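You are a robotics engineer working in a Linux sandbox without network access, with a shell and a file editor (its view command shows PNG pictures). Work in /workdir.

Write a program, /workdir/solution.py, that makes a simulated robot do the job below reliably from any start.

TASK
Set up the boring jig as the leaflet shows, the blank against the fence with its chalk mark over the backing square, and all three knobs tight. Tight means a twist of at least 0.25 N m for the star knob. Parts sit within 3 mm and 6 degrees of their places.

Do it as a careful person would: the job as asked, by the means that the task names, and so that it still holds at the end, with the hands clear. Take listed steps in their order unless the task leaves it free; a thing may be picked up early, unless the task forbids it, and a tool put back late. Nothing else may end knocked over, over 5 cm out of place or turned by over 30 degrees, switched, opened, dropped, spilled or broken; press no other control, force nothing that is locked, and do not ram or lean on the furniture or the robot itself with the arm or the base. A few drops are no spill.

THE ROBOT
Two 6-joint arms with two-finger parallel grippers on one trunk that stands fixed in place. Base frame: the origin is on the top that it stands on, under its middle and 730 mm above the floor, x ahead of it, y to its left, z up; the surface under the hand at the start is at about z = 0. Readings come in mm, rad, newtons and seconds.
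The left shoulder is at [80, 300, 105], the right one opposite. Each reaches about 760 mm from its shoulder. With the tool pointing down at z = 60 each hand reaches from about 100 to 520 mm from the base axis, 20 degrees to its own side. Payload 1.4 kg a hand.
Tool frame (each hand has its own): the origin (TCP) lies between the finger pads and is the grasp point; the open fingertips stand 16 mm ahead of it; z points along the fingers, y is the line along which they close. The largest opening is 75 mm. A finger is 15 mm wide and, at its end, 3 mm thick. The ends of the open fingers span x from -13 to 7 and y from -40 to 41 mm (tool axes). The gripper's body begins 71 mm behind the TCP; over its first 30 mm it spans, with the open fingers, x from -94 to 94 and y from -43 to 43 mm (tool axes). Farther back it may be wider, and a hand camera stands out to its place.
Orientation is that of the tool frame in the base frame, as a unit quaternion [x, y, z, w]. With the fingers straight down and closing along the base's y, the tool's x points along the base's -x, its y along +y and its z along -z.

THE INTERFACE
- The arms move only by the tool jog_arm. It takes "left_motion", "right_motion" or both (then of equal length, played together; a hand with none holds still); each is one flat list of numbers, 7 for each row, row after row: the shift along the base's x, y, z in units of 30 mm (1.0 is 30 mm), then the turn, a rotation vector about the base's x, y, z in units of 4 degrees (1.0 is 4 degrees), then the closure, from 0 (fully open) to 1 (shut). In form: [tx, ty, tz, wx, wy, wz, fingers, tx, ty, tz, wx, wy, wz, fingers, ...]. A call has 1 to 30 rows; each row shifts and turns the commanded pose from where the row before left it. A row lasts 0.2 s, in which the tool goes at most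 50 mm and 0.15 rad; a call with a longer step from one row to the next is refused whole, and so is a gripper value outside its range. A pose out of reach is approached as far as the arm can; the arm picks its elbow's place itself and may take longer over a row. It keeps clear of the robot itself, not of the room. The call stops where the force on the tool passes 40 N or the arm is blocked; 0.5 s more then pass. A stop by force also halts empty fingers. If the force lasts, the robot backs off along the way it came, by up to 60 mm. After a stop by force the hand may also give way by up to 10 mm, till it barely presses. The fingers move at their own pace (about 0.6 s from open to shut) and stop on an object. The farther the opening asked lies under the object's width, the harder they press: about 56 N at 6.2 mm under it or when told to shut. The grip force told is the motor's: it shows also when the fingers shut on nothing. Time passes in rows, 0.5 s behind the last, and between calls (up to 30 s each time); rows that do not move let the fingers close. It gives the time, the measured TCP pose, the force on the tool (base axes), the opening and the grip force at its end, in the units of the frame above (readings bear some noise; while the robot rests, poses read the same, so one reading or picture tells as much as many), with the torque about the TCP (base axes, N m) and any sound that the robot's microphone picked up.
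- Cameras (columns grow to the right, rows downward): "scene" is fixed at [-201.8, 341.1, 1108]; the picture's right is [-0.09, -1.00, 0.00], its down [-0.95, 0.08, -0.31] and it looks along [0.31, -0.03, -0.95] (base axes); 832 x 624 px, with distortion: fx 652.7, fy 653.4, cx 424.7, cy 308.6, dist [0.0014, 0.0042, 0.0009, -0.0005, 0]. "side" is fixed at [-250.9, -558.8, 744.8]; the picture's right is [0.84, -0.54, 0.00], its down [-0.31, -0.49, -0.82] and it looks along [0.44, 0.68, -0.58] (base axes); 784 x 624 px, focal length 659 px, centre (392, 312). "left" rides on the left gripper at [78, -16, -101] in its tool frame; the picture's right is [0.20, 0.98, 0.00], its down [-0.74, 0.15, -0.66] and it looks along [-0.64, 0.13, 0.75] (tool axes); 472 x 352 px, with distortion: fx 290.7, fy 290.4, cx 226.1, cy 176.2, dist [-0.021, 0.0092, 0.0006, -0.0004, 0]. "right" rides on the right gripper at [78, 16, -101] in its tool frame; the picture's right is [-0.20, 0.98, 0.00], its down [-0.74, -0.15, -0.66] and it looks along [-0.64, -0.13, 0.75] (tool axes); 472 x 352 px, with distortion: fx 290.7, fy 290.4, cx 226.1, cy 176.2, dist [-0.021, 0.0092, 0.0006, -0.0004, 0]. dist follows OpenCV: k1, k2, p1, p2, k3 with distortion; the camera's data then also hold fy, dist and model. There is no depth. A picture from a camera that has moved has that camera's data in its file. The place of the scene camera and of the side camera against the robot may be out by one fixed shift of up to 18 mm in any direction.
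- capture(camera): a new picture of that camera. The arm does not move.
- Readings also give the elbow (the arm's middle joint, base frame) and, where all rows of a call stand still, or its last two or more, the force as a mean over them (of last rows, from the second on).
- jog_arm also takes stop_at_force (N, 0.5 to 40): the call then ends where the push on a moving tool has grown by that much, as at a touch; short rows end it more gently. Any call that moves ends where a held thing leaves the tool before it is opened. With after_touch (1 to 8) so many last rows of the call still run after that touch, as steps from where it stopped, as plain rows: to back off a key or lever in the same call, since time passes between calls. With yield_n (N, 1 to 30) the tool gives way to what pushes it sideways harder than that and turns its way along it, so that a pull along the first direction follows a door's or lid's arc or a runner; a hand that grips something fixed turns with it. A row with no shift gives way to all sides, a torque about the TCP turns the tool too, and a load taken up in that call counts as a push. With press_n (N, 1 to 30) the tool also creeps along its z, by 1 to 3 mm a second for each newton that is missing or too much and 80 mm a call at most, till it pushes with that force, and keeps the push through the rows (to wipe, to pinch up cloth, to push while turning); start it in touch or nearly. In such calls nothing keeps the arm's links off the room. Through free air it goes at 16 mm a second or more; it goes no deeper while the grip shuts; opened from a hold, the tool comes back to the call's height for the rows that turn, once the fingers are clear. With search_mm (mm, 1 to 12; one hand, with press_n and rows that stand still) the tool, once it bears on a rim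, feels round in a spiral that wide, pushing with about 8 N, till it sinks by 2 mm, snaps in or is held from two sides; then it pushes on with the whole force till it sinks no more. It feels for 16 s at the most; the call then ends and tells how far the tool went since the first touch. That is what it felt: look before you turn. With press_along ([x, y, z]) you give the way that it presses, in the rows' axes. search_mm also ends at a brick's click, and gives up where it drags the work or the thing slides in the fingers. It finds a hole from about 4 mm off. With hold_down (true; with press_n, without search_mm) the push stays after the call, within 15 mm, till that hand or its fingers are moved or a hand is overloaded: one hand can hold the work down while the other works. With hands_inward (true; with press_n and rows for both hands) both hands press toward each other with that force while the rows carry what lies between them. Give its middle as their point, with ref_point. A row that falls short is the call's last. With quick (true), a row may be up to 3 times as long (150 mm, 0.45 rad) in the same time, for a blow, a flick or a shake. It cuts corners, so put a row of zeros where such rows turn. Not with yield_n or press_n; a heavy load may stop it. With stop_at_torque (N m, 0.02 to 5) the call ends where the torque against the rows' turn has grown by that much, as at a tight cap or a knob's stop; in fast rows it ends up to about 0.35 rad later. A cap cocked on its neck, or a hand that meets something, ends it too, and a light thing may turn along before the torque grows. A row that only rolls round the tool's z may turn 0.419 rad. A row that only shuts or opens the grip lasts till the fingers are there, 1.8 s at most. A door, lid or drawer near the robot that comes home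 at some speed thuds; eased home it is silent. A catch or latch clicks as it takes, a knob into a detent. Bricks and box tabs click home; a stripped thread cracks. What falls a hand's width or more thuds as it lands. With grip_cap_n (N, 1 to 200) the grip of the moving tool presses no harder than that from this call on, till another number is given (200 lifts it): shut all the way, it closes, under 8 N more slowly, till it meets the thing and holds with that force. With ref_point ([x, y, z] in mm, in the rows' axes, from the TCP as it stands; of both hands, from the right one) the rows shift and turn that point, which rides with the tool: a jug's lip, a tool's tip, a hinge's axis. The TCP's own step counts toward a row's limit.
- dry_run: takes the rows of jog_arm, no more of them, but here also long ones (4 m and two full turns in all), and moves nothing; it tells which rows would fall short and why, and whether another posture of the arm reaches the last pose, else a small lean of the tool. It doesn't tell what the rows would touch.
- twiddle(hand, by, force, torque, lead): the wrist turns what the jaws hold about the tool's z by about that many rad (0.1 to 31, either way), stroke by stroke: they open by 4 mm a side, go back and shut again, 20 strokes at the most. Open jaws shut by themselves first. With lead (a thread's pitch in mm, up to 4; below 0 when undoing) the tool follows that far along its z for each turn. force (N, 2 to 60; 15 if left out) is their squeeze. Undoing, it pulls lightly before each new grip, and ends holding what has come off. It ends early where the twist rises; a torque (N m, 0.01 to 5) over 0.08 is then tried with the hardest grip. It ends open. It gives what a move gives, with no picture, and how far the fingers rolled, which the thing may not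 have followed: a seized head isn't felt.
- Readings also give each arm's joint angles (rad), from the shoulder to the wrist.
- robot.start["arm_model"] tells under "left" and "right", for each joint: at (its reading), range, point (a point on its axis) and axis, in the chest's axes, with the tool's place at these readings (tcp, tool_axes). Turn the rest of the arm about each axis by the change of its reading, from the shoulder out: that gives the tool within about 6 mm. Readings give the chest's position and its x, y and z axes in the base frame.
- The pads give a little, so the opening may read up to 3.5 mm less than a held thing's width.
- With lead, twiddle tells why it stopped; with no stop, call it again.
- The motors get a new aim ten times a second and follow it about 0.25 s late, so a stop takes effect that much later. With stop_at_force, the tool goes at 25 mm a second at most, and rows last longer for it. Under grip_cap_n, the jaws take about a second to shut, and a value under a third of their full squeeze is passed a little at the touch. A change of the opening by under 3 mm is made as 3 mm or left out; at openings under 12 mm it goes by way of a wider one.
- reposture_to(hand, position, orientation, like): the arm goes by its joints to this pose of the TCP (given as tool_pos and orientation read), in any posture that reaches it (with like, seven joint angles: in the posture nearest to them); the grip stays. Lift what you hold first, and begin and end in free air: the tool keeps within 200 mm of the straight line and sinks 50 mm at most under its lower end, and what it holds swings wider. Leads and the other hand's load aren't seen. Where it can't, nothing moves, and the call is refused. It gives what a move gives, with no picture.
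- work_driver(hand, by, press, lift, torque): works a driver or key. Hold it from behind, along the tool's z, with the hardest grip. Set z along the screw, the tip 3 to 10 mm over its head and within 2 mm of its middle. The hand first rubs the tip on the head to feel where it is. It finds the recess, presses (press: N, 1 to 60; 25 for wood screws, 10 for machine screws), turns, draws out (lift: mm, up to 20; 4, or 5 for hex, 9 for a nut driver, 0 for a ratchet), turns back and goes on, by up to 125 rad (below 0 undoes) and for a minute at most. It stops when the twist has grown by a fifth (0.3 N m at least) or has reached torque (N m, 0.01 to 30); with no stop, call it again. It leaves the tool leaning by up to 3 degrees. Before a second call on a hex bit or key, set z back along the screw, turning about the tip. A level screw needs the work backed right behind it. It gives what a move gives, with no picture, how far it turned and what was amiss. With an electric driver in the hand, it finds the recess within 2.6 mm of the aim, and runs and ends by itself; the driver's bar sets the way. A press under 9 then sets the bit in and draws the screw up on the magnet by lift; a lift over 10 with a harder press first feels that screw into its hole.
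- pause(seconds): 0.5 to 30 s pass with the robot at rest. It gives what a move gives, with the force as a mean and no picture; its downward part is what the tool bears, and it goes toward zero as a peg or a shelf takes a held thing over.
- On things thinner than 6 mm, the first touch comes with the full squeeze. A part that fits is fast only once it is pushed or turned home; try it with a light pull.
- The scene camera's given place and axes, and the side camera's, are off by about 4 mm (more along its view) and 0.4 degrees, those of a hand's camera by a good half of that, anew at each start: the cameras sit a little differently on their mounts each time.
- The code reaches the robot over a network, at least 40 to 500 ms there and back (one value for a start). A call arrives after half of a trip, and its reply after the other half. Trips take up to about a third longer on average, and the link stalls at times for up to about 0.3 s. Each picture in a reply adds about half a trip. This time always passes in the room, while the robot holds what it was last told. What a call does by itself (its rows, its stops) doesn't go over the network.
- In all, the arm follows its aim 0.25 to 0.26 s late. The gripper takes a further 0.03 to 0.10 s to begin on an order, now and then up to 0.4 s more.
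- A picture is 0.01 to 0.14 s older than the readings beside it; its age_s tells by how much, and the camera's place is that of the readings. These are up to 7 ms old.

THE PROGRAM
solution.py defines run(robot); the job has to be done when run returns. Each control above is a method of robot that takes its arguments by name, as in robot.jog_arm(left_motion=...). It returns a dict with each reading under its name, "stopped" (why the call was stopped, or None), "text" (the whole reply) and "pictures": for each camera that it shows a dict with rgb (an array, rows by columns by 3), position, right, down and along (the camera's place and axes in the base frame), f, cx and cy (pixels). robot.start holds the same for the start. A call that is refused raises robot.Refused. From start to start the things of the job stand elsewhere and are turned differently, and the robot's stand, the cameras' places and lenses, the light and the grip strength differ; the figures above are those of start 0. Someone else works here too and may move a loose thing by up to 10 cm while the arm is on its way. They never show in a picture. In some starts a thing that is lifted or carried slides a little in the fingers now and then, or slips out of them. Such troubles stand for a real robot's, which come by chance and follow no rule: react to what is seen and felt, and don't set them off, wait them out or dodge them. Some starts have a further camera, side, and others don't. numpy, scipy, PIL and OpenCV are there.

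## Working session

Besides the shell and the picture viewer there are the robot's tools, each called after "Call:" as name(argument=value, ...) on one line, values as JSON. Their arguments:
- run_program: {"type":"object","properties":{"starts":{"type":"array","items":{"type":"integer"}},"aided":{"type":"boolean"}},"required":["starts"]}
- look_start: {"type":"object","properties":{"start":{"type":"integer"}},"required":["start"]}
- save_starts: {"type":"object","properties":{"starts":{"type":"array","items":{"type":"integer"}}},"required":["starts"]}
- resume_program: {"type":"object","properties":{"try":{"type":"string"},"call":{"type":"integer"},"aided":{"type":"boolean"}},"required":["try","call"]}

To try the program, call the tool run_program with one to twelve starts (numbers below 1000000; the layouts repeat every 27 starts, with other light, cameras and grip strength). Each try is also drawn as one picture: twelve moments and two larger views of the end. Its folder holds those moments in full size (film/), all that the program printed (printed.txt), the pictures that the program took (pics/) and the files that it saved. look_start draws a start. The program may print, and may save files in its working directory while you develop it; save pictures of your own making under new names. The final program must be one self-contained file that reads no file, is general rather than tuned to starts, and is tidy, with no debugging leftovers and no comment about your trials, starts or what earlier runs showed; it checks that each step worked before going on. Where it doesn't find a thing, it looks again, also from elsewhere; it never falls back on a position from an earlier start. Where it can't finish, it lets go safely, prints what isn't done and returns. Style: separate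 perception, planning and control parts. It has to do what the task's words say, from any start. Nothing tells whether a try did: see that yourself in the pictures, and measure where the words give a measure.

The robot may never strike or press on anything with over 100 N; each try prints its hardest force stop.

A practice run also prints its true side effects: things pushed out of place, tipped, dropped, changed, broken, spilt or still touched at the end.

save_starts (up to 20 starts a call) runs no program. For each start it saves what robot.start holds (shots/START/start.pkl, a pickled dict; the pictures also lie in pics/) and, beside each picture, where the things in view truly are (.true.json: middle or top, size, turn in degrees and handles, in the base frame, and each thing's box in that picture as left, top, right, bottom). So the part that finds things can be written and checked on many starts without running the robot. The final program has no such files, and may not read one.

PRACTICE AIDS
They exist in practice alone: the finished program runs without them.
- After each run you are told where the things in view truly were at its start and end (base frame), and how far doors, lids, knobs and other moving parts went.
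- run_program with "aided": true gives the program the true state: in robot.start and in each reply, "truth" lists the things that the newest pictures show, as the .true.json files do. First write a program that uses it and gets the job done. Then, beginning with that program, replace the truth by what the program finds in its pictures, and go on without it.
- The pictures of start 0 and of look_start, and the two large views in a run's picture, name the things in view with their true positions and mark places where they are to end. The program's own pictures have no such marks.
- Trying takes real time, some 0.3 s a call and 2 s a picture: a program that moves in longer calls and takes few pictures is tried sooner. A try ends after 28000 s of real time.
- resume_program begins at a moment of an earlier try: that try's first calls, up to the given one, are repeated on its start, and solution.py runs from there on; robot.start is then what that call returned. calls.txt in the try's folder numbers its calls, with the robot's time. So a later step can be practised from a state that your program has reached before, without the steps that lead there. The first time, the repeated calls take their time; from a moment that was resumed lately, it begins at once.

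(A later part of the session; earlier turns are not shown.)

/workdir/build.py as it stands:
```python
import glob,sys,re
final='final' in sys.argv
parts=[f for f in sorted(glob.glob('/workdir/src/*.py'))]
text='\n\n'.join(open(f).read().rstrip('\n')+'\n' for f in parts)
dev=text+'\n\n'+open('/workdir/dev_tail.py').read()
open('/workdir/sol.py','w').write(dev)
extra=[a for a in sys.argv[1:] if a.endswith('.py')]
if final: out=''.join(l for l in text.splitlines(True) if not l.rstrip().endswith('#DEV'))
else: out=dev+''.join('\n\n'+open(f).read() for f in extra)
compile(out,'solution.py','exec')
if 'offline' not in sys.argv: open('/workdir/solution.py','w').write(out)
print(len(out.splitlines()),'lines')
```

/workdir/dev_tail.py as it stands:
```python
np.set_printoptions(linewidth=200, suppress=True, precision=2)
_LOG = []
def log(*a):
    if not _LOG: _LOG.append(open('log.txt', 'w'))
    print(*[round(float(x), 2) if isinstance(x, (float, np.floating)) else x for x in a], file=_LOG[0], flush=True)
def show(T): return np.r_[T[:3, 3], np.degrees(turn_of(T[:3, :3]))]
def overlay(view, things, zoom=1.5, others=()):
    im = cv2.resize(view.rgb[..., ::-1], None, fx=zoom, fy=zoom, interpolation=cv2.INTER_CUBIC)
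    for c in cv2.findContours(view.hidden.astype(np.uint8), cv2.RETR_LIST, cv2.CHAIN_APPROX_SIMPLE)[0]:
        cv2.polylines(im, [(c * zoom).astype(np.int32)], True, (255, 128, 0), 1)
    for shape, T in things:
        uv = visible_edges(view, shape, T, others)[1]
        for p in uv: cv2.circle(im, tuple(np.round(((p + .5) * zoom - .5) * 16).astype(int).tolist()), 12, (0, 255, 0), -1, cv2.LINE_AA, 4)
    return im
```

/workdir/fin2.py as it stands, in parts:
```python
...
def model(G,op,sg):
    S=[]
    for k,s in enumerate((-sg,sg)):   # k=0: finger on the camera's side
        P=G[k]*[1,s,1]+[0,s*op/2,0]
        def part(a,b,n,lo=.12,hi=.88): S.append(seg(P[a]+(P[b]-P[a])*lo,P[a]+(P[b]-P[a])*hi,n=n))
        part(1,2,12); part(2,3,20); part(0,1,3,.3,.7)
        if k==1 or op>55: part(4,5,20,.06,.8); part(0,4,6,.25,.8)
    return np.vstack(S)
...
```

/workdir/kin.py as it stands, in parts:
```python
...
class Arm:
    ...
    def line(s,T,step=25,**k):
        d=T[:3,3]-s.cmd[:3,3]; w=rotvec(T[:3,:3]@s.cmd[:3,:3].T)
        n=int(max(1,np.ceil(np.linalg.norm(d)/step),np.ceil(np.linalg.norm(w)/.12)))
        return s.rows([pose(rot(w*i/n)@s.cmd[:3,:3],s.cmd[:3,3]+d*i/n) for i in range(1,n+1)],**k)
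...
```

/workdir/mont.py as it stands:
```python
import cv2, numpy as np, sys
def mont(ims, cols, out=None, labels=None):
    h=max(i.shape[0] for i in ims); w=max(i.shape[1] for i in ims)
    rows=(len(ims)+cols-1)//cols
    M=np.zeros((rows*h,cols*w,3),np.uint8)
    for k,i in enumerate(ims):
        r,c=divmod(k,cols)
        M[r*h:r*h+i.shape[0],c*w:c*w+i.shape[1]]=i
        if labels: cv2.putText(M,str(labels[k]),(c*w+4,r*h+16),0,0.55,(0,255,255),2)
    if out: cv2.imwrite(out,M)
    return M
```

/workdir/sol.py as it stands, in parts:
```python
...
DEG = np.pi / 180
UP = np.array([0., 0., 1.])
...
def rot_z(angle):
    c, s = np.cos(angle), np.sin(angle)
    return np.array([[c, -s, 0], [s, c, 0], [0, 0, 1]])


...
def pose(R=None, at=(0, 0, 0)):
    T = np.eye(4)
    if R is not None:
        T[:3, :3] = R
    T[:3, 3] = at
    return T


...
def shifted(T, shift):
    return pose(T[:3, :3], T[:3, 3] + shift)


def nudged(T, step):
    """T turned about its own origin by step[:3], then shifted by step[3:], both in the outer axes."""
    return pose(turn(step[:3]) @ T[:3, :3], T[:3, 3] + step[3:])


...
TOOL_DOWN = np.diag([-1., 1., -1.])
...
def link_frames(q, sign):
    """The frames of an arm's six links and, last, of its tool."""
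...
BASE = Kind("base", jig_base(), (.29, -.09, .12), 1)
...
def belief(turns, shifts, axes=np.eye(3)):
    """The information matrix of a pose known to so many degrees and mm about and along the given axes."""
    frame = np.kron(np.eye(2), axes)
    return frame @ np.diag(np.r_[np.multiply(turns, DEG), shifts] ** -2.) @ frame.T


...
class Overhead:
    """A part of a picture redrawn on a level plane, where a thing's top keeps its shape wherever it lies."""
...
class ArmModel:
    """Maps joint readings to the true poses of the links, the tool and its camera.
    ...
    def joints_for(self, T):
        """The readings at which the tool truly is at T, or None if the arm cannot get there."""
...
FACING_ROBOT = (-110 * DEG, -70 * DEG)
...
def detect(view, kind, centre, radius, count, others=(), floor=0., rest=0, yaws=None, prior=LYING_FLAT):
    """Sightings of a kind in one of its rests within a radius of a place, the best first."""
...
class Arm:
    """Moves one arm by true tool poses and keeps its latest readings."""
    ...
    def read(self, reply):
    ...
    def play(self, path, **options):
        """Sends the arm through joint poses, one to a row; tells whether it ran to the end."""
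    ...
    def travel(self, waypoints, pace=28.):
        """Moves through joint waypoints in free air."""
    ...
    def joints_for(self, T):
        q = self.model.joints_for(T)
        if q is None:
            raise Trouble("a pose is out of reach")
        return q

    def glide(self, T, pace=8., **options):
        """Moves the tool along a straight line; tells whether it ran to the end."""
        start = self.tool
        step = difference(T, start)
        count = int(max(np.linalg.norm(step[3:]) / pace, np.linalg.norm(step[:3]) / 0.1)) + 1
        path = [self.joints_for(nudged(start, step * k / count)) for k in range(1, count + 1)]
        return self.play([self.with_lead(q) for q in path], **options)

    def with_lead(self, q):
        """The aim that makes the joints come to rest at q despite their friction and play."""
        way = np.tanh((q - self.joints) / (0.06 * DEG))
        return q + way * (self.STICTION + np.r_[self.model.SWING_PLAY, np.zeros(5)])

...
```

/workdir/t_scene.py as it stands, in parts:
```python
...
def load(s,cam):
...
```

View /workdir/start0/pics/000_scene.png

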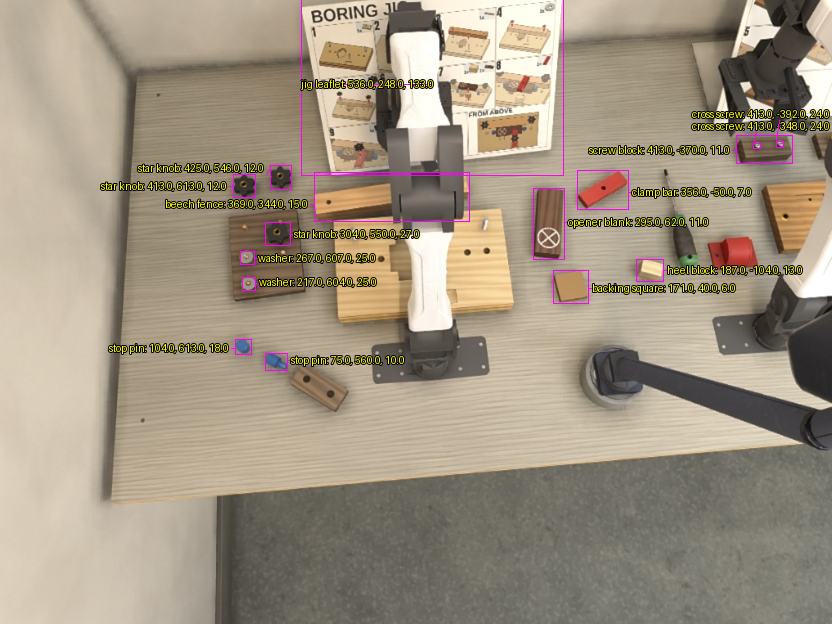

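```bash
cd /workdir; python3 - <<'E'
import json,glob
import numpy as np
d=json.load(open('shots/0/pics/000_scene.true.json'))
print(type(d), (d if isinstance(d,list) else list(d.items()))[:3] if True else '')
E
cat t_scene.py | head -40; ls; ls runs
```

```text
<class 'dict'> [('time_s', 0.0), ('things', [{'name': 'backing square', 'centre': [171.0, 40.0, 6.0], 'size': [50.0, 50.0, 12.0], 'yaw': -85.0, 'tilt': 0, 'foot_top_z': [0.0, 12.0], 'box': [553, 270, 588, 303]}, {'name': 'beech fence', 'centre': [369.0, 344.0, 15.0], 'size': [280.0, 40.0, 30.0], 'yaw': -85.0, 'tilt': 0, 'foot_top_z': [0.0, 30.0], 'box': [314, 172, 469, 221]}, {'name': 'washer', 'centre': [267.0, 607.0, 25.0], 'size': [24.0, 23.0, 3.0], 'yaw': -86.0, 'tilt': 0, 'foot_top_z': [23.0, 26.0], 'box': [240, 251, 254, 264]}, {'name': 'stop pin', 'centre': [104.0, 613.0, 18.0], 'size': [20.0, 20.0, 36.0], 'yaw': -111.0, 'tilt': 0, 'foot_top_z': [0.0, 36.0], 'box': [235, 339, 251, 354]}, {'name': 'washer', 'centre': [217.0, 604.0, 25.0], 'size': [24.0, 23.0, 3.0], 'yaw': -86.0, 'tilt': 0, 'foot_top_z': [23.0, 26.0], 'box': [242, 277, 255, 290]}, {'name': 'stop pin', 'centre': [75.0, 560.0, 10.0], 'size': [20.0, 20.0, 36.0], 'yaw': 146.0, 'tilt': 90, 'foot_top_z': [-4.0, 24.0], 'box': [265, 353, 287, 370]}, {'name': 'opener blank', 'centre': [295.0, 62.0, 11.0], 'size': [130.0, 46.0, 22.0], 'yaw': -11.0, 'tilt': 0, 'foot_top_z': [0.0, 22.0], 'box': [533, 188, 564, 259]}, {'name': 'heel block', 'centre': [187.0, -104.0, 13.0], 'size': [36.0, 24.0, 26.0], 'yaw': 69.0, 'tilt': 0, 'foot_top_z': [0.0, 26.0], 'box': [636, 259, 663, 281]}, {'name': 'clamp bar', 'centre': [356.0, -50.0, 7.0], 'size': [28.0, 94.0, 14.0], 'yaw': 27.0, 'tilt': 0, 'foot_top_z': [0.0, 14.0], 'box': [577, 170, 628, 209]}, {'name': 'star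 knob', 'centre': [413.0, 613.0, 12.0], 'size': [42.0, 38.0, 24.0], 'yaw': -4.0, 'tilt': 0, 'foot_top_z': [0.0, 24.0], 'box': [233, 174, 255, 197]}, {'name': 'star knob', 'centre': [425.0, 546.0, 12.0], 'size': [42.0, 38.0, 24.0], 'yaw': -1.0, 'tilt': 0, 'foot_top_z': [0.0, 24.0], 'box': [270, 165, 291, 189]}, {'name': 'star knob', 'centre': [304.0, 550.0, 27.0], 'size': [42.0, 38.0, 24.0], 'yaw': 74.0, 'tilt': 0, 'foot_top_z': [15.0, 39.0], 'box': [265, 222, 290, 245]}, {'name': 'cross screw', 'centre': [413.0, -348.0, 24.0], 'size': [11.0, 11.0, 15.0], 'yaw': -90.0, 'tilt': 0, 'foot_top_z': [16.0, 31.0], 'box': [753, 143, 760, 148]}, {'name': 'screw block', 'centre': [413.0, -370.0, 11.0], 'size': [90.0, 40.0, 22.0], 'yaw': -90.0, 'tilt': 0, 'foot_top_z': [0.0, 22.0], 'box': [736, 135, 792, 163]}, {'name': 'cross screw', 'centre': [413.0, -392.0, 24.0], 'size': [11.0, 11.0, 15.0], 'yaw': -90.0, 'tilt': 0, 'foot_top_z': [16.0, 31.0], 'box': [776, 141, 783, 147]}, {'name': 'jig leaflet', 'centre': [536.0, 248.0, 133.0], 'size': [420.0, 193.0, 265.0], 'yaw': -87.0, 'tilt': 0, 'foot_top_z': [0.0, 265.0], 'box': [301, -12, 563, 175]}])]
from sol import *
import pickle,json,sys,time
from mont import mont
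N={'backing square':SQUARE,'beech fence':FENCE,'washer':WASHER,'stop pin':PIN,'opener blank':BLANK,'heel block':HEEL,'clamp bar':BAR,'star knob':KNOB,'stop holder':HOLDER}
def load(s,cam):
    d=pickle.load(open('shots/%d/start.pkl'%s,'rb'))
    if cam not in d['pictures']: return None,None
    p=d['pictures'][cam]; v=View(p,camera_pose(p))
    for side,sg in SIDES.items():
        F=link_frames(np.delete(d[side+'_joint angles'],2),sg)
        v.hide_balls(arm_balls(F,sg),8); v.hide_solids([x.moved(F[6]) for x in finger_solids(75)+[PALM]],15)
    v.hide_solids(STAND,8); v.bench_colour=bench_colour(v,[])
    return v,json.load(open('shots/%d/pics/000_%s.true.json'%(s,cam)))['things']
if __name__=='__main__':
  ims=[]
  for s in range(0,40):
    v,tr=load(s,'scene'); t=time.time()
    out=[]
    for k in (BASE,BOARD,FENCE):
        c=best_matches(v,k,resting_poses(k,k.rests[0],(300,150),yaws=(-1.9,-1.25) if k is not BOARD else None),(200,600),2)
        sc,T=best_matches(v,k,resting_poses(k,k.rests[0],c[0][1][:3,3],yaws=(-1.9,-1.25) if k is not BOARD else None),20)[0]
        f=fit_shape([v],k.shape,T,belief((.5,.5,30),(30,30,5)),reaches=(4,3,2,2)); out.append((k.shape,f.T))
        print(s if k is BASE else '',k.name,'%.2f %.2f %.2f %.2f'%(c[0][0],c[1][0],sc,f.support),show(f.T)[[0,1,5]].round(),end=' ')
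    B=out[0][1]; k=LEAFLET; T=shifted(B,(290,0,0))
    for r in (160,30): sc,T=best_matches(v,k,resting_poses(k,k.rests[1],T[:3,3],yaws=(-1.75,-1.4)),r)[0]
    f=fit_shape([v],k.shape,T,belief((2,2,30),(30,30,5)),reaches=(6,4,3,2,2)); out.append((k.shape,f.T))
    print('leaf %.2f %.2f'%(sc,f.support),(f.T[:3,3]-B[:3,3]).round(),np.degrees(np.arctan2(f.T[1,0],f.T[0,0])).round(),np.degrees(np.arccos(f.T[2,2])).round(),round(time.time()-t,1))
    ims.append(cv2.resize(overlay(v,out,1),(480,360),interpolation=cv2.INTER_AREA))
  mont(ims[:16],4,'v/a.png')
build.py
cal1.pkl
cal1.py
cal2.pkl
cal2.py
cal3.py
cal4.py
col1.py
det_scene_0.pkl
det_scene_20.pkl
dev_tail.py
dim.pkl
fin1.py
fin2.py
gr1.py
kin.py
mont.py
o1.txt
o2.txt
pics
runs
shots
sol.py
solution.py
src
start0
t1.py
t_col.py
t_det.py
t_det2.py
t_dim.py
t_dim2.py
t_edge.py
t_leaf.py
t_rob.py
t_scene.py
t_tri.py
v
vis.py
x1.py
003_start1
004_start24
005_start12
005_start39
006_start12
007_start12
008_start12
009_start12
009_start19
```

```bash
cd /workdir; python3 - <<'E'
import json,cv2
from mont import mont
import inspect; print(inspect.getsource(mont))
ims=[cv2.resize(cv2.imread('shots/%d/pics/000_scene.png'%s)[:520],(520,325),interpolation=cv2.INTER_AREA) for s in range(27)]
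for i,im in enumerate(ims): cv2.putText(im,str(i),(5,25),0,0.9,(0,0,255),2)
mont(ims[:15],3,'v/a.png'); mont(ims[15:],3,'v/b.png')
E
```

```text
def mont(ims, cols, out=None, labels=None):
    h=max(i.shape[0] for i in ims); w=max(i.shape[1] for i in ims)
    rows=(len(ims)+cols-1)//cols
    M=np.zeros((rows*h,cols*w,3),np.uint8)
    for k,i in enumerate(ims):
        r,c=divmod(k,cols)
        M[r*h:r*h+i.shape[0],c*w:c*w+i.shape[1]]=i
        if labels: cv2.putText(M,str(labels[k]),(c*w+4,r*h+16),0,0.55,(0,255,255),2)
    if out: cv2.imwrite(out,M)
    return M
```

View /workdir/v/a.png

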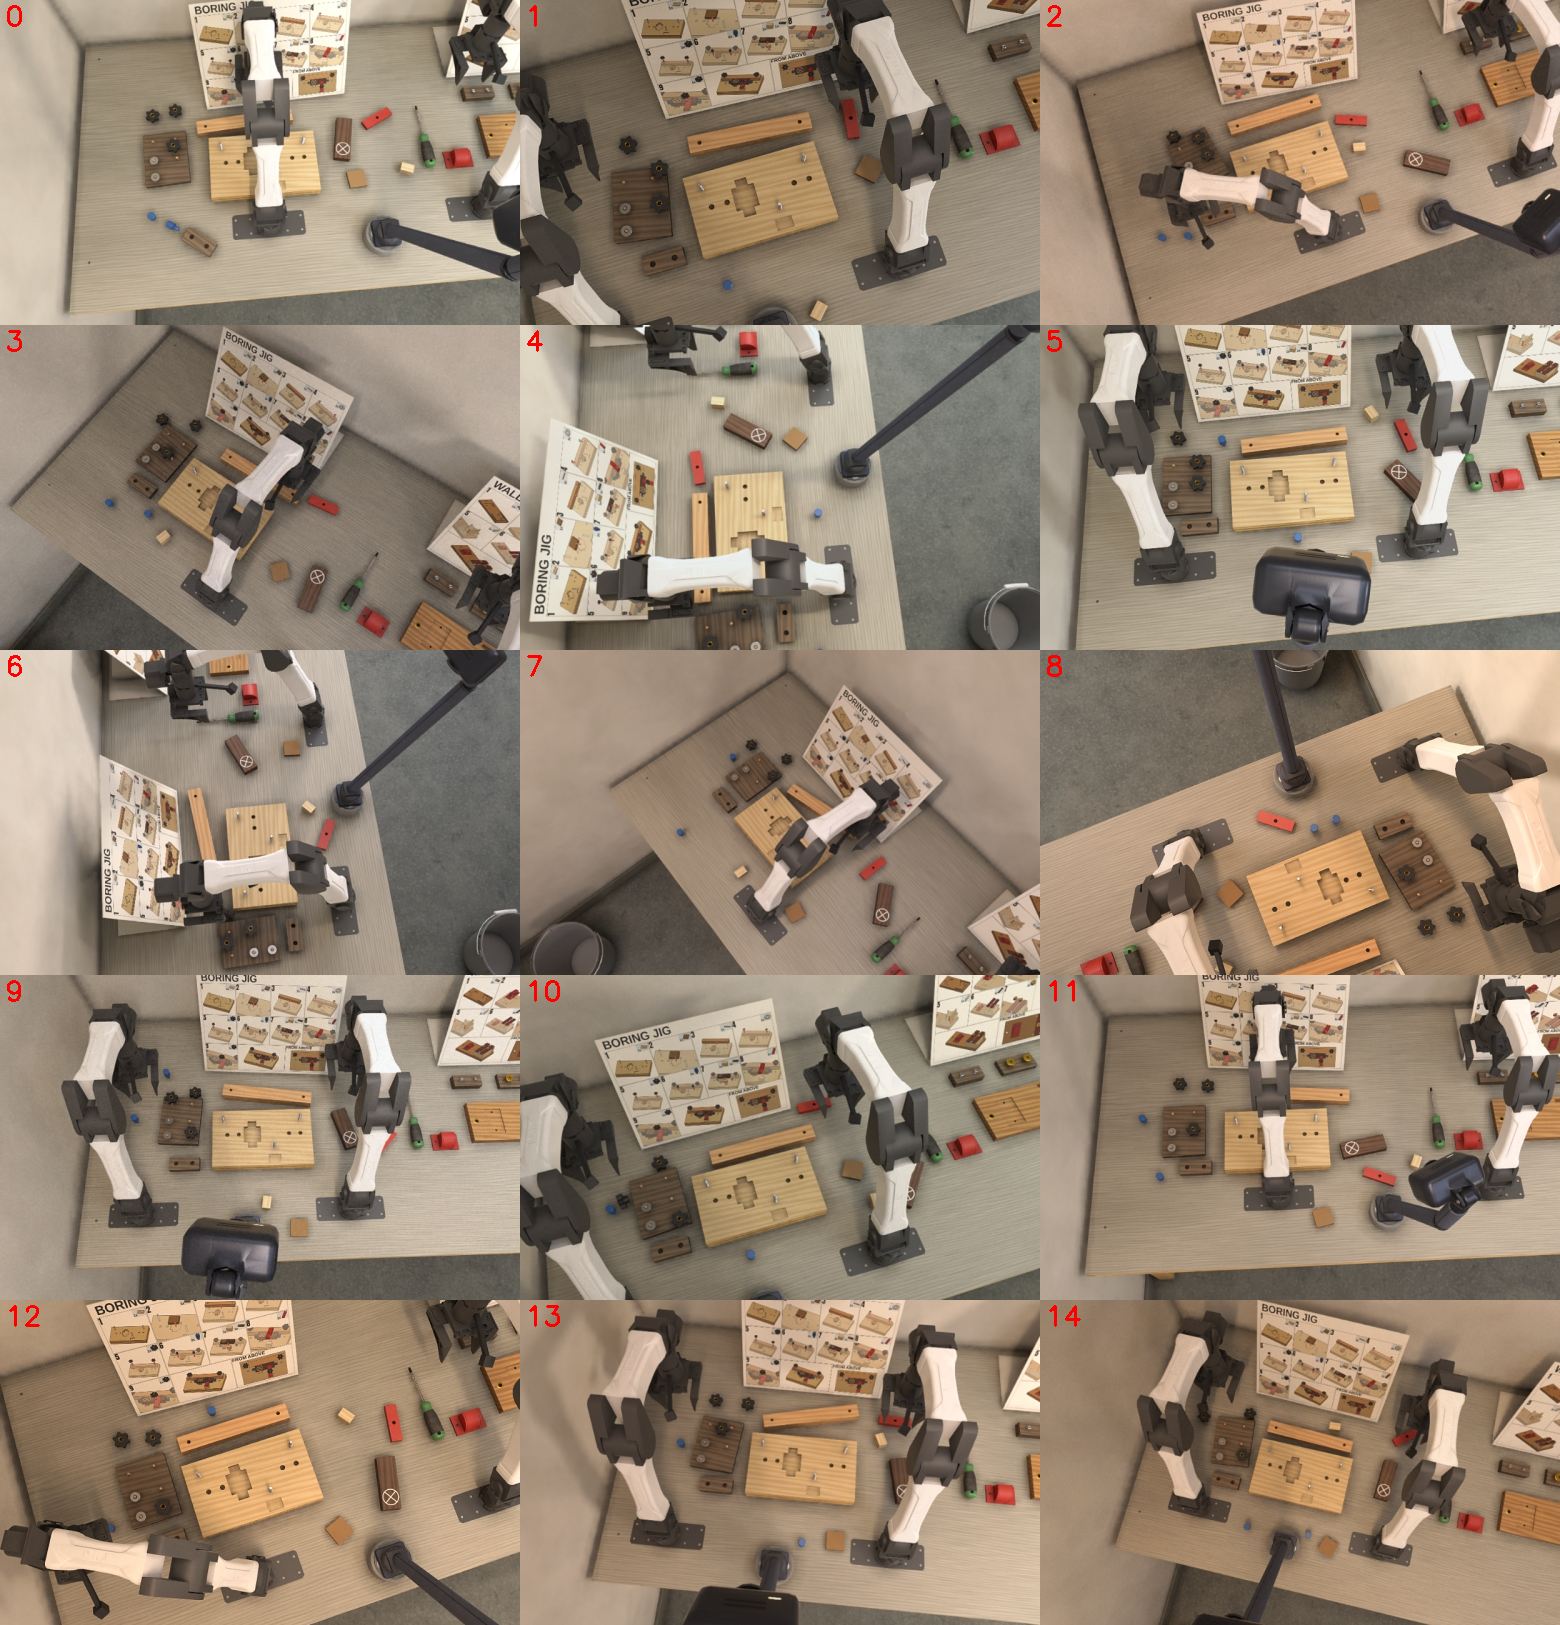

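View /workdir/v/b.png

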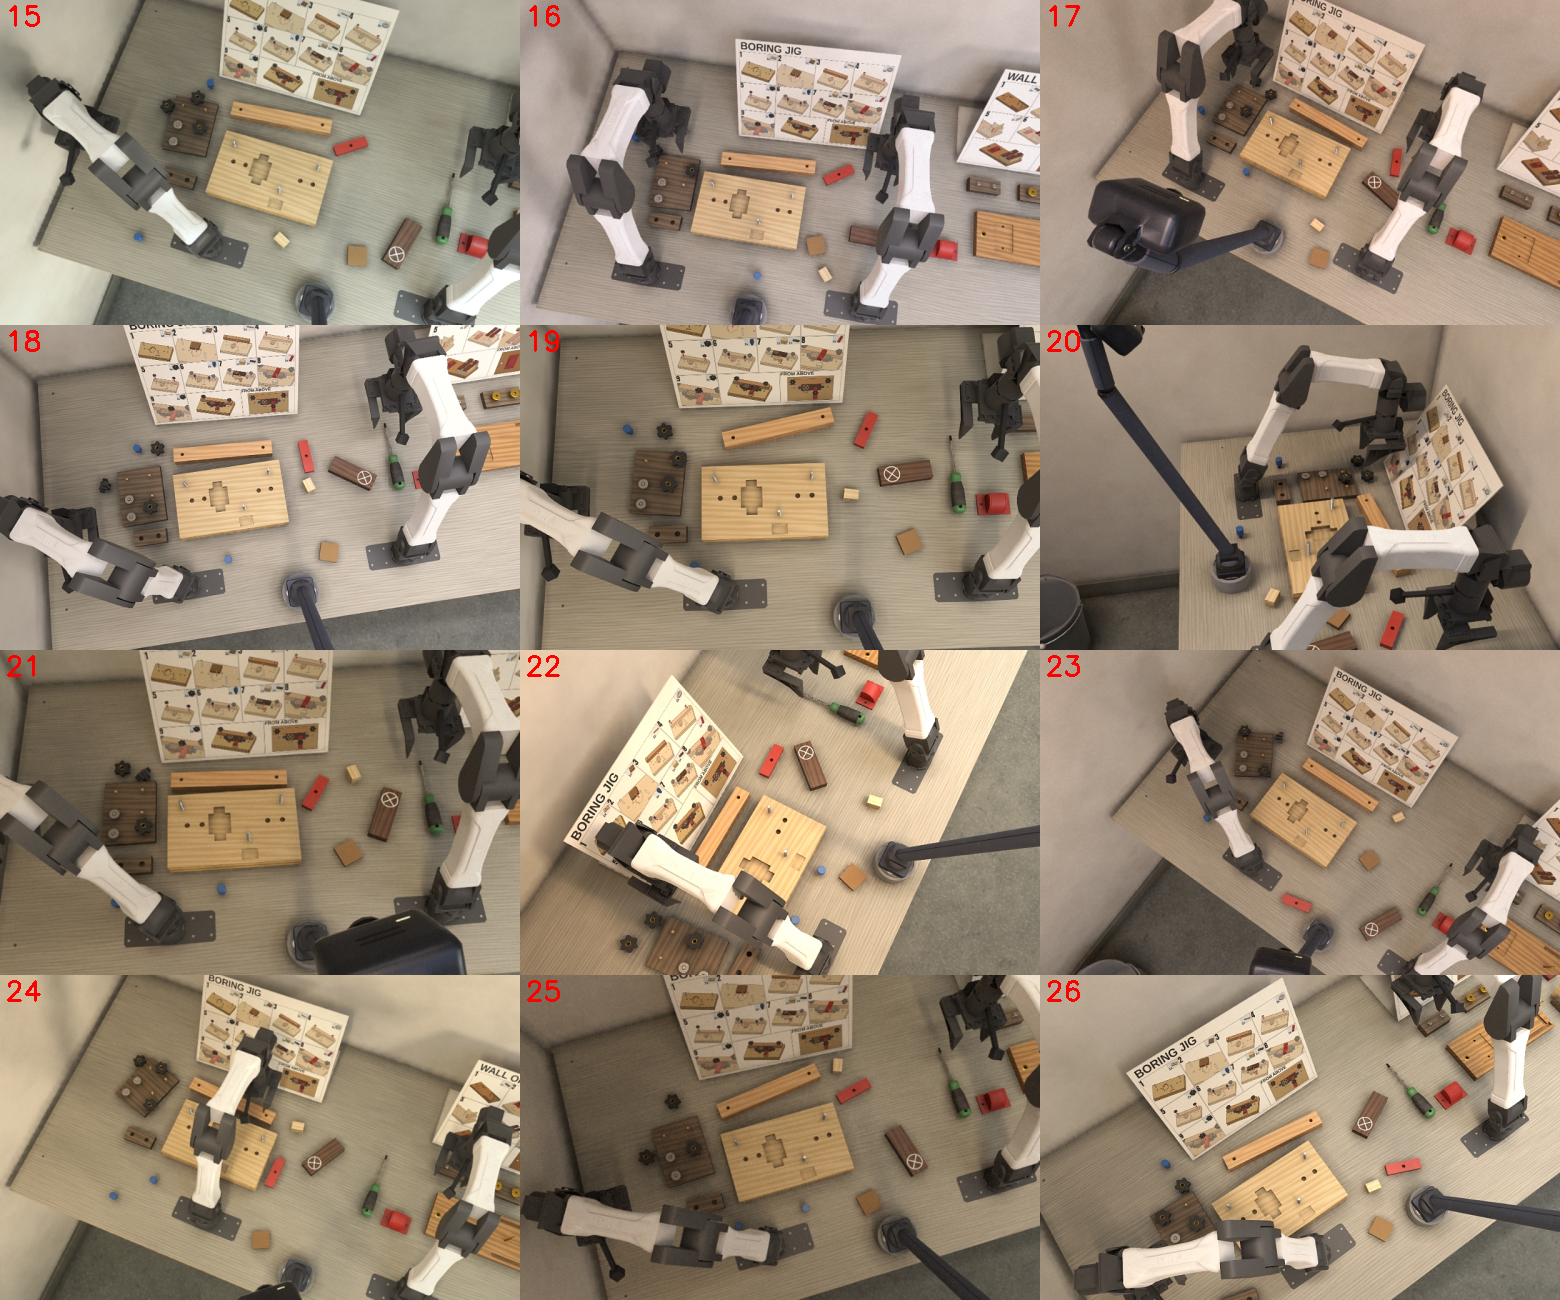

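```bash
cd /workdir; cat > t_nb.py <<'E'
from t_scene import *
from sol import *
ims=[]
for s in (0,2,3,6,9,11,12,15,17,19,22,24,25,26,13,10):
    v,tr=load(s,'scene')
    B=detect(v,BASE,(280,150),(180,600),5,[],yaws=FACING_ROBOT,prior=belief((.05,.05,30),(30,30,10)))[0].T
    o=Overhead(v,B[:3,3]+(50,-560,0),(300,260),10,1.5)
    im=(o.tone**2*255).astype(np.uint8)[...,::-1].transpose(1,0,2)[::-1,::-1].copy()
    for y in (-400,-500,-600): 
        c=int((-300-y)/1.5); cv2.line(im,(c,0),(c,400),(0,0,255),1)
    for x in (0,100,200):
        r=int((350-x)/1.5); cv2.line(im,(0,r),(400,r),(255,0,0),1)
    cv2.putText(im,'%d %d %d'%(s,B[0,3],B[1,3]),(5,20),0,.6,(0,255,255),2); ims.append(im)
mont(ims,4,'v/a.png')
E
python3 build.py offline; python3 t_nb.py
```

```text
1544 lines
```

View /workdir/v/a.png

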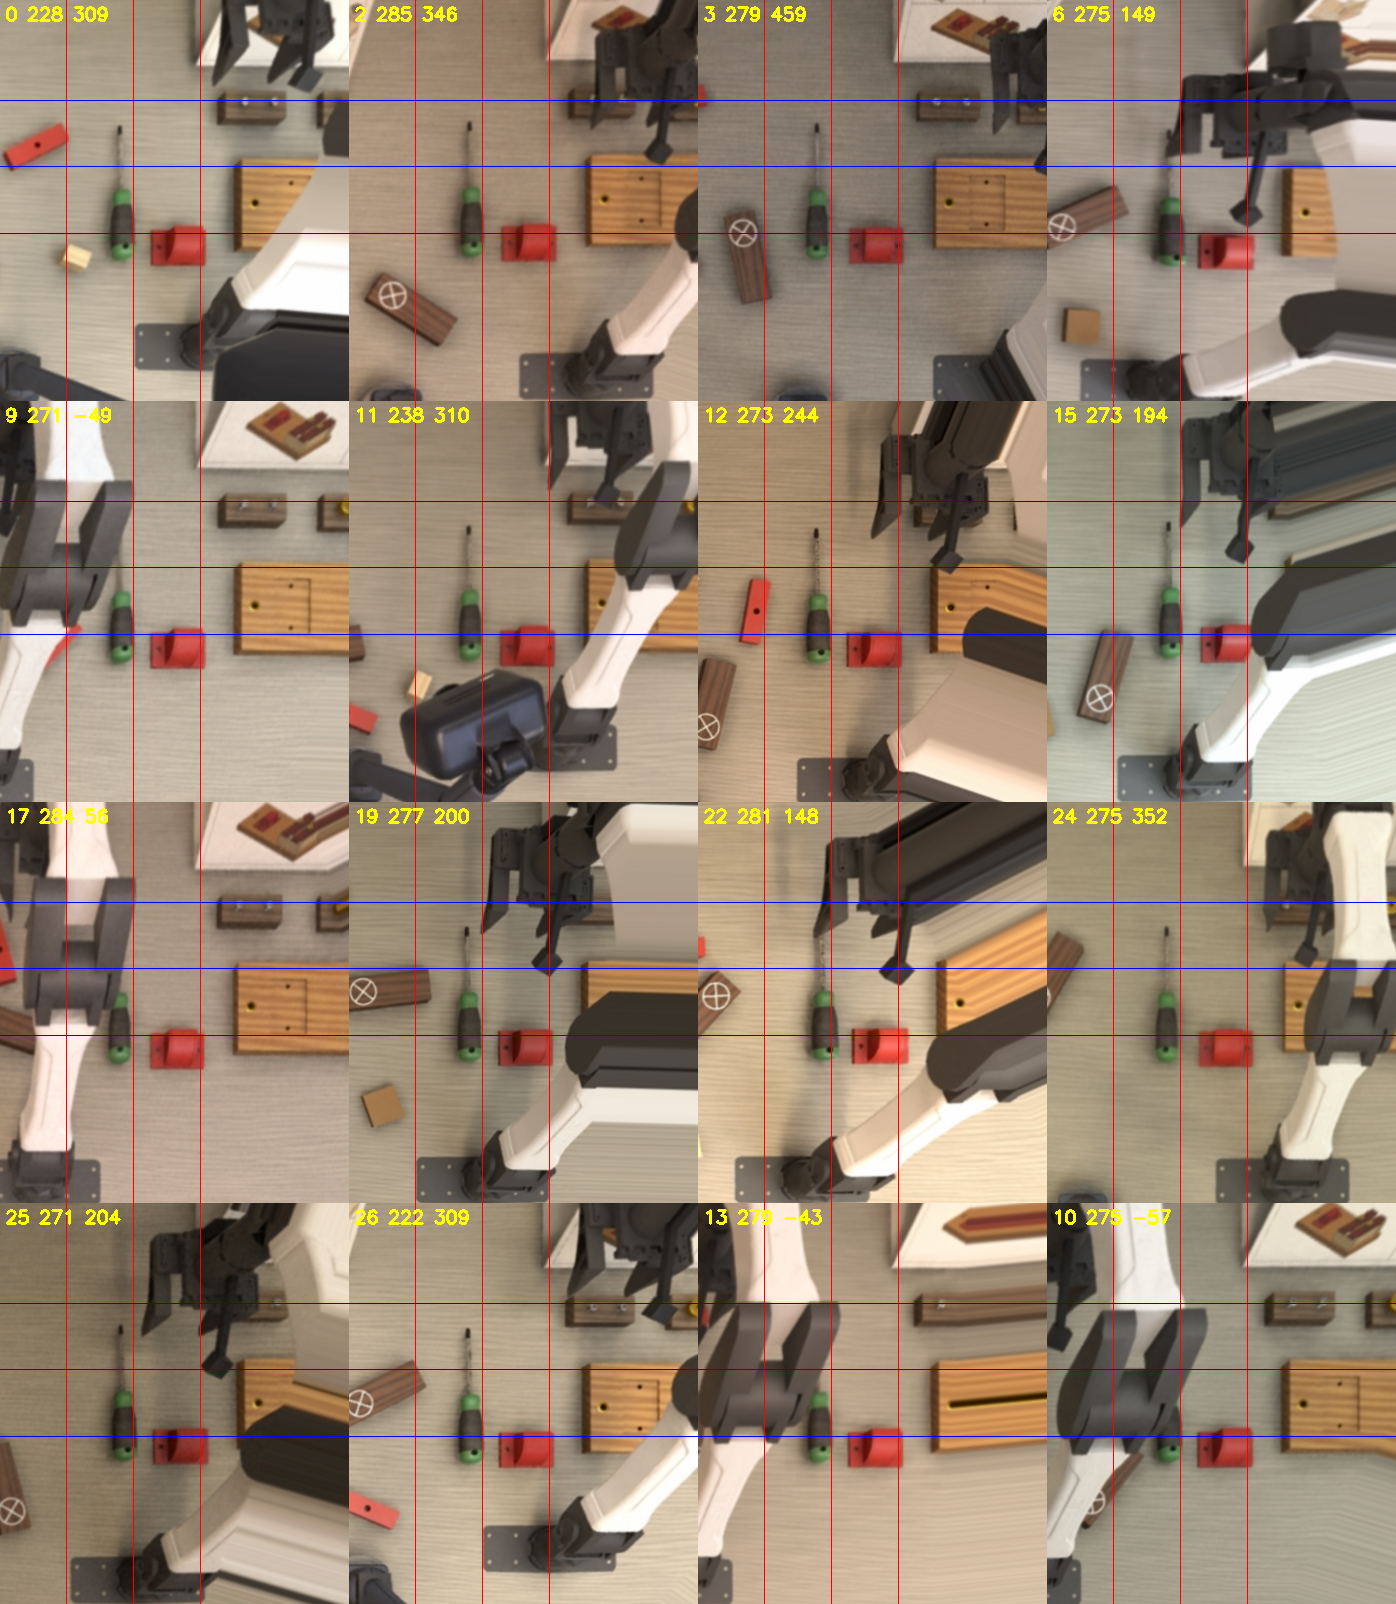

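```bash
cd /workdir
cat > x2.py <<'E'
import pickle
def run(robot):
    arm=Arm(robot,'left'); rng=np.random.default_rng(2); D=[]
    arm.model.errors[:]=0; arm.model.SWING_PLAY=0
    arm.glide(shifted(arm.tool,UP*40),20)
    for at,yaw in (((300,250,150),0),((330,30,130),-1.2)):
        T0=pose(rot_z(yaw)@TOOL_DOWN,at); arm.travel([arm.joints_for(T0)])
        for trial in range(16):
            T=nudged(T0,np.r_[rng.normal(size=3)*DEG,rng.normal(size=3)*3]); g=arm.joints_for(T); mode=trial%4
            arm.play([g]); rec=[(g,g,arm.joints)]
            off=np.zeros(6)
            for it in range(4):
                if it==3: g=arm.joints_for(shifted(T,-UP*8))
                if mode==0: aim=arm.with_lead(g); arm.play([aim])
                else:
                    A,n={1:(.5,6),2:(.7,10),3:(.5,16)}[mode]
                    aim=g+off
                    arm.play([aim+(-1)**k*A*DEG*(1-k/n)*np.array([.5,1,-1,1,1,1]) for k in range(n+1)])
                    off=off+.8*(g-arm.joints)
                rec.append((g,aim,arm.joints))
            q=arm.joints; arm.read(robot.pause(seconds=2)); rec.append((g,aim,arm.joints))
            D.append((mode,rec))
    pickle.dump(D,open('fine.pkl','wb'))
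E
python3 build.py x2.py
```

```text
1569 lines
```

Call:
run_program(starts=[13])

```text
start 13: the program crashed; ended at 0 s after 0 calls; force stops 0; side effects: none; picture: runs/010_start13/film.png
truly, at the start (base frame, mm): backing square middle [83.0, -157.0, 6.0], turned -179.0 degrees; beech fence middle [441.0, -63.0, 15.0], turned -77.0 degrees; washer middle [329.0, 234.0, 25.0], turned -95.0 degrees; stop pin middle [320.0, 302.0, 18.0], turned 125.0 degrees; washer middle [279.0, 238.0, 25.0], turned -95.0 degrees; stop pin middle [66.0, -67.0, 18.0], turned 108.0 degrees; opener blank middle [270.0, -332.0, 11.0], turned 9.0 degrees; heel block middle [387.0, -271.0, 13.0], turned 21.0 degrees; clamp bar middle [457.0, -314.0, 7.0], turned -3.0 degrees; star knob middle [471.0, 224.0, 12.0], turned -76.0 degrees; star knob middle [468.0, 127.0, 12.0], turned 177.0 degrees; star knob middle [373.0, 190.0, 27.0], turned 86.0 degrees; knob board middle [334.0, 201.0, 14.0], turned -95.0 degrees; stop holder middle [208.0, 185.0, 10.0], turned -90.0 degrees; cross screwdriver middle [338.0, -525.0, 15.0], turned 0.0 degrees; jig base middle [278.0, -50.0, 41.0], turned -90.0 degrees
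truly, at the end (base frame, mm): backing square middle [83.0, -157.0, 6.0], turned -179.0 degrees; beech fence middle [441.0, -63.0, 15.0], turned -77.0 degrees; washer middle [329.0, 234.0, 25.0], turned -95.0 degrees; stop pin middle [320.0, 302.0, 18.0], turned 125.0 degrees; washer middle [279.0, 238.0, 25.0], turned -95.0 degrees; stop pin middle [66.0, -67.0, 18.0], turned 108.0 degrees; opener blank middle [270.0, -332.0, 11.0], turned 9.0 degrees; heel block middle [387.0, -271.0, 13.0], turned 21.0 degrees; clamp bar middle [457.0, -314.0, 7.0], turned -3.0 degrees; star knob middle [471.0, 224.0, 12.0], turned -76.0 degrees; star knob middle [468.0, 127.0, 12.0], turned 177.0 degrees; star knob middle [373.0, 190.0, 27.0], turned 86.0 degrees; knob board middle [334.0, 201.0, 14.0], turned -95.0 degrees; stop holder middle [208.0, 185.0, 10.0], turned -90.0 degrees; cross screwdriver middle [338.0, -525.0, 15.0], turned 0.0 degrees; jig base middle [278.0, -50.0, 41.0], turned -90.0 degrees
Traceback (most recent call last):
  File "solution.py", line 1551, in run
    arm.glide(shifted(arm.tool,UP*40),20)
    ~~~~~~~~~^^^^^^^^^^^^^^^^^^^^^^^^^^^^
  File "solution.py", line 1518, in glide
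    path = [self.joints_for(nudged(start, step * k / count)) for k in range(1, count + 1)]
            ~~~~~~~~~~~~~~~^^^^^^^^^^^^^^^^^^^^^^^^^^^^^^^^^
  File "solution.py", line 1510, in joints_for
    raise Trouble("a pose is out of reach")
<run_path>.Trouble: a pose is out of reach
```

```bash
cd /workdir; sed -i 's/    arm.glide(shifted(arm.tool,UP\*40),20)/    pass/; s/(300,250,150),0),((330,30,130)/(300,300,125),0),((300,30,125)/' x2.py; python3 - <<'E'
from sol import *
m=ArmModel(1)
for at,yaw in (((300,300,125),0),((300,30,125),-1.2),((300,300,150),0),((396,297,140),0)):
    print(m.joints_for(pose(rot_z(yaw)@TOOL_DOWN,at)))
E
python3 build.py x2.py
```

```text
[-0.    0.04  1.78  1.32  1.57 -0.  ]
[ 0.88  0.53  1.16  1.46  1.57 -0.32]
[-0.    0.05  1.68  1.42  1.57 -0.  ]
[0.01 0.43 1.24 1.47 1.57 0.01]
1569 lines
```

Call:
run_program(starts=[13])

```text
start 13: the program ran to its end; ended at 434 s after 194 calls; force stops 0; side effects: none; picture: runs/011_start13/film.png
truly, at the start (base frame, mm): backing square middle [83.0, -157.0, 6.0], turned -179.0 degrees; beech fence middle [441.0, -63.0, 15.0], turned -77.0 degrees; washer middle [329.0, 234.0, 25.0], turned -95.0 degrees; stop pin middle [320.0, 302.0, 18.0], turned 125.0 degrees; washer middle [279.0, 238.0, 25.0], turned -95.0 degrees; stop pin middle [66.0, -67.0, 18.0], turned 108.0 degrees; opener blank middle [270.0, -332.0, 11.0], turned 9.0 degrees; heel block middle [387.0, -271.0, 13.0], turned 21.0 degrees; clamp bar middle [457.0, -314.0, 7.0], turned -3.0 degrees; star knob middle [471.0, 224.0, 12.0], turned -76.0 degrees; star knob middle [468.0, 127.0, 12.0], turned 177.0 degrees; star knob middle [373.0, 190.0, 27.0], turned 86.0 degrees; knob board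 middle [334.0, 201.0, 14.0], turned -95.0 degrees; stop holder middle [208.0, 185.0, 10.0], turned -90.0 degrees; cross screwdriver middle [338.0, -525.0, 15.0], turned 0.0 degrees; jig base middle [278.0, -50.0, 41.0], turned -90.0 degrees
truly, at the end (base frame, mm): backing square middle [83.0, -157.0, 6.0], turned -179.0 degrees; beech fence middle [441.0, -63.0, 15.0], turned -77.0 degrees; washer middle [329.0, 234.0, 25.0], turned -95.0 degrees; stop pin middle [320.0, 302.0, 18.0], turned 125.0 degrees; washer middle [279.0, 238.0, 25.0], turned -95.0 degrees; stop pin middle [66.0, -67.0, 18.0], turned 108.0 degrees; opener blank middle [270.0, -332.0, 11.0], turned 9.0 degrees; heel block middle [387.0, -271.0, 13.0], turned 21.0 degrees; clamp bar middle [457.0, -314.0, 7.0], turned -3.0 degrees; star knob middle [471.0, 224.0, 12.0], turned -76.0 degrees; star knob middle [468.0, 127.0, 12.0], turned 177.0 degrees; star knob middle [373.0, 190.0, 27.0], turned 86.0 degrees; jig base middle [278.0, -50.0, 41.0], turned -90.0 degrees; stop holder middle [208.0, 185.0, 10.0], turned -90.0 degrees; knob board middle [334.0, 201.0, 14.0], turned -95.0 degrees; cross screwdriver middle [338.0, -525.0, 15.0], turned 0.0 degrees
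```

```bash
cd /workdir; cat > t_fine.py <<'E'
from sol import *
import pickle,sys
D=pickle.load(open(sys.argv[1],'rb'))
for mode in sorted({m for m,_ in D}):
    E=np.array([[link_frames(q,1)[6][:3,3]-link_frames(g,1)[6][:3,3] for g,a,q in rec] for m,rec in D if m==mode])
    Q=np.array([[np.degrees(q-g) for g,a,q in rec] for m,rec in D if m==mode])
    A=np.array([[np.degrees(q-a) for g,a,q in rec] for m,rec in D if m==mode])
    print('mode',mode,'lateral rms by stage',np.sqrt((E[...,:2]**2).sum(2).mean(0)),'z',np.sqrt((E[...,2]**2).mean(0)))
    print('  joint rms',np.sqrt((Q[:,2:4]**2).mean((0,1))),'q-aim mean',A[:,1:5].mean((0,1)),'sd',A[:,1:5].std((0,1)), 'drift',np.abs(Q[:,-1]-Q[:,-2]).mean(0))
for m,rec in D[:4]:
    print(m)
    for g,a,q in rec: print('   ',np.degrees(a-g),np.degrees(q-g))
E
python3 t_fine.py runs/011_start13/fine.pkl; head -30 runs/011_start13/calls.txt
```

```text
mode 0 lateral rms by stage [1.96 0.98 0.78 0.83 1.23 1.14] z [0.74 0.43 0.77 0.74 1.17 1.03]
  joint rms [0.15 0.15 0.29 0.25 0.12 0.17] q-aim mean [ 0.14  0.26 -0.34  0.25  0.12  0.22] sd [0.23 0.17 0.31 0.25 0.2  0.26] drift [0.04 0.04 0.05 0.03 0.04 0.05]
mode 1 lateral rms by stage [1.37 1.19 0.87 0.55 0.69 0.63] z [1.49 0.9  0.6  0.53 0.75 0.77]
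  joint rms [0.1  0.19 0.22 0.15 0.08 0.14] q-aim mean [ 0.09  0.29 -0.24  0.11  0.04  0.12] sd [0.11 0.16 0.19 0.14 0.08 0.13] drift [0.02 0.03 0.04 0.03 0.   0.01]
mode 2 lateral rms by stage [1.18 1.33 0.97 0.63 1.06 1.  ] z [1.72 0.8  0.82 0.72 0.74 0.72]
  joint rms [0.13 0.13 0.16 0.14 0.13 0.17] q-aim mean [ 0.12  0.3  -0.27  0.13 -0.01  0.12] sd [0.12 0.13 0.24 0.18 0.09 0.12] drift [0.03 0.04 0.05 0.03 0.01 0.01]
mode 3 lateral rms by stage [0.79 0.81 0.75 0.71 0.68 0.68] z [2.23 0.87 0.82 0.94 0.79 0.82]
  joint rms [0.11 0.14 0.27 0.2  0.11 0.15] q-aim mean [ 0.1   0.26 -0.19  0.1   0.02  0.15] sd [0.08 0.14 0.2  0.17 0.09 0.1 ] drift [0.01 0.02 0.03 0.02 0.   0.02]
0
    [0. 0. 0. 0. 0. 0.] [ 0.55  0.2  -0.19 -0.16  0.04  0.51]
    [-0.22 -0.22  0.22  0.22 -0.14 -0.22] [ 0.12 -0.   -0.05  0.11  0.04  0.19]
    [-0.21  0.01  0.14 -0.21 -0.13 -0.22] [ 0.12  0.17 -0.18  0.07  0.04  0.19]
    [-0.21 -0.22  0.22 -0.18 -0.13 -0.22] [ 0.14  0.13 -0.16  0.09  0.04  0.21]
    [-0.22 -0.21  0.22 -0.22 -0.13 -0.22] [ 0.13 -0.01 -0.49  0.33  0.15  0.31]
    [-0.22 -0.21  0.22 -0.22 -0.13 -0.22] [ 0.14  0.06 -0.44  0.34  0.04  0.09]
1
    [0. 0. 0. 0. 0. 0.] [ 0.11  0.16 -0.2   0.18 -0.02  0.17]
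    [0. 0. 0. 0. 0. 0.] [ 0.01  0.13  0.02 -0.12 -0.02  0.19]
    [-0.01 -0.1  -0.02  0.1   0.02 -0.15] [ 0.15  0.14  0.   -0.01  0.09  0.22]
    [-0.13 -0.22 -0.02  0.1  -0.06 -0.32] [ 0.08  0.02 -0.02  0.03 -0.02 -0.32]
    [-0.19 -0.23 -0.01  0.08 -0.05 -0.07] [-0.05 -0.08 -0.26  0.25 -0.02  0.01]
    [-0.19 -0.23 -0.01  0.08 -0.05 -0.07] [-0.05 -0.08 -0.26  0.25 -0.02  0.01]
2
    [0. 0. 0. 0. 0. 0.] [-0.12  0.51  0.02  0.04 -0.01 -0.24]
    [0. 0. 0. 0. 0. 0.] [ 0.12  0.18 -0.22  0.02 -0.01  0.24]
    [-0.1  -0.15  0.17 -0.02  0.01 -0.19] [ 0.02  0.09 -0.09  0.21 -0.01  0.02]
    [-0.11 -0.22  0.24 -0.19  0.02 -0.21] [ 0.02  0.1   0.    0.   -0.01  0.02]
    [-0.13 -0.3   0.24 -0.19  0.03 -0.23] [ 0.12  0.03  0.   -0.05  0.1   0.01]
    [-0.13 -0.3   0.24 -0.19  0.03 -0.23] [ 0.12  0.03  0.   -0.05  0.1   0.01]
3
    [0. 0. 0. 0. 0. 0.] [ 0.08  0.01  0.29 -0.32 -0.01  0.16]
    [0. 0. 0. 0. 0. 0.] [ 0.12  0.07 -0.23  0.02 -0.01  0.2 ]
    [-0.1  -0.06  0.18 -0.01  0.01 -0.16] [0.16 0.17 0.13 0.02 0.1  0.01]
    [-0.23 -0.2   0.08 -0.03 -0.07 -0.16] [ 0.    0.1  -0.12 -0.12 -0.01  0.08]
    [-0.23 -0.28  0.17  0.07 -0.07 -0.23] [-0.07 -0.02 -0.03  0.14 -0.13 -0.11]
    [-0.23 -0.28  0.17  0.07 -0.07 -0.23] [-0.09 -0.02 -0.03  0.14 -0.13 -0.01]
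1 1.4 s jog_arm
2 2.3 s jog_arm
3 3.2 s jog_arm
4 4.1 s jog_arm
5 4.9 s jog_arm
6 5.8 s jog_arm
7 8.4 s pause
8 9.3 s jog_arm
9 11.4 s jog_arm
10 13.4 s jog_arm
11 15.5 s jog_arm
12 17.6 s jog_arm
13 20.2 s pause
14 21.1 s jog_arm
15 23.9 s jog_arm
16 26.8 s jog_arm
17 29.7 s jog_arm
18 32.5 s jog_arm
19 35.2 s pause
20 36.1 s jog_arm
21 40.1 s jog_arm
22 44.2 s jog_arm
23 48.3 s jog_arm
24 52.4 s jog_arm
25 55.0 s pause
26 55.9 s jog_arm
27 56.8 s jog_arm
28 57.6 s jog_arm
29 58.5 s jog_arm
30 59.4 s jog_arm
```

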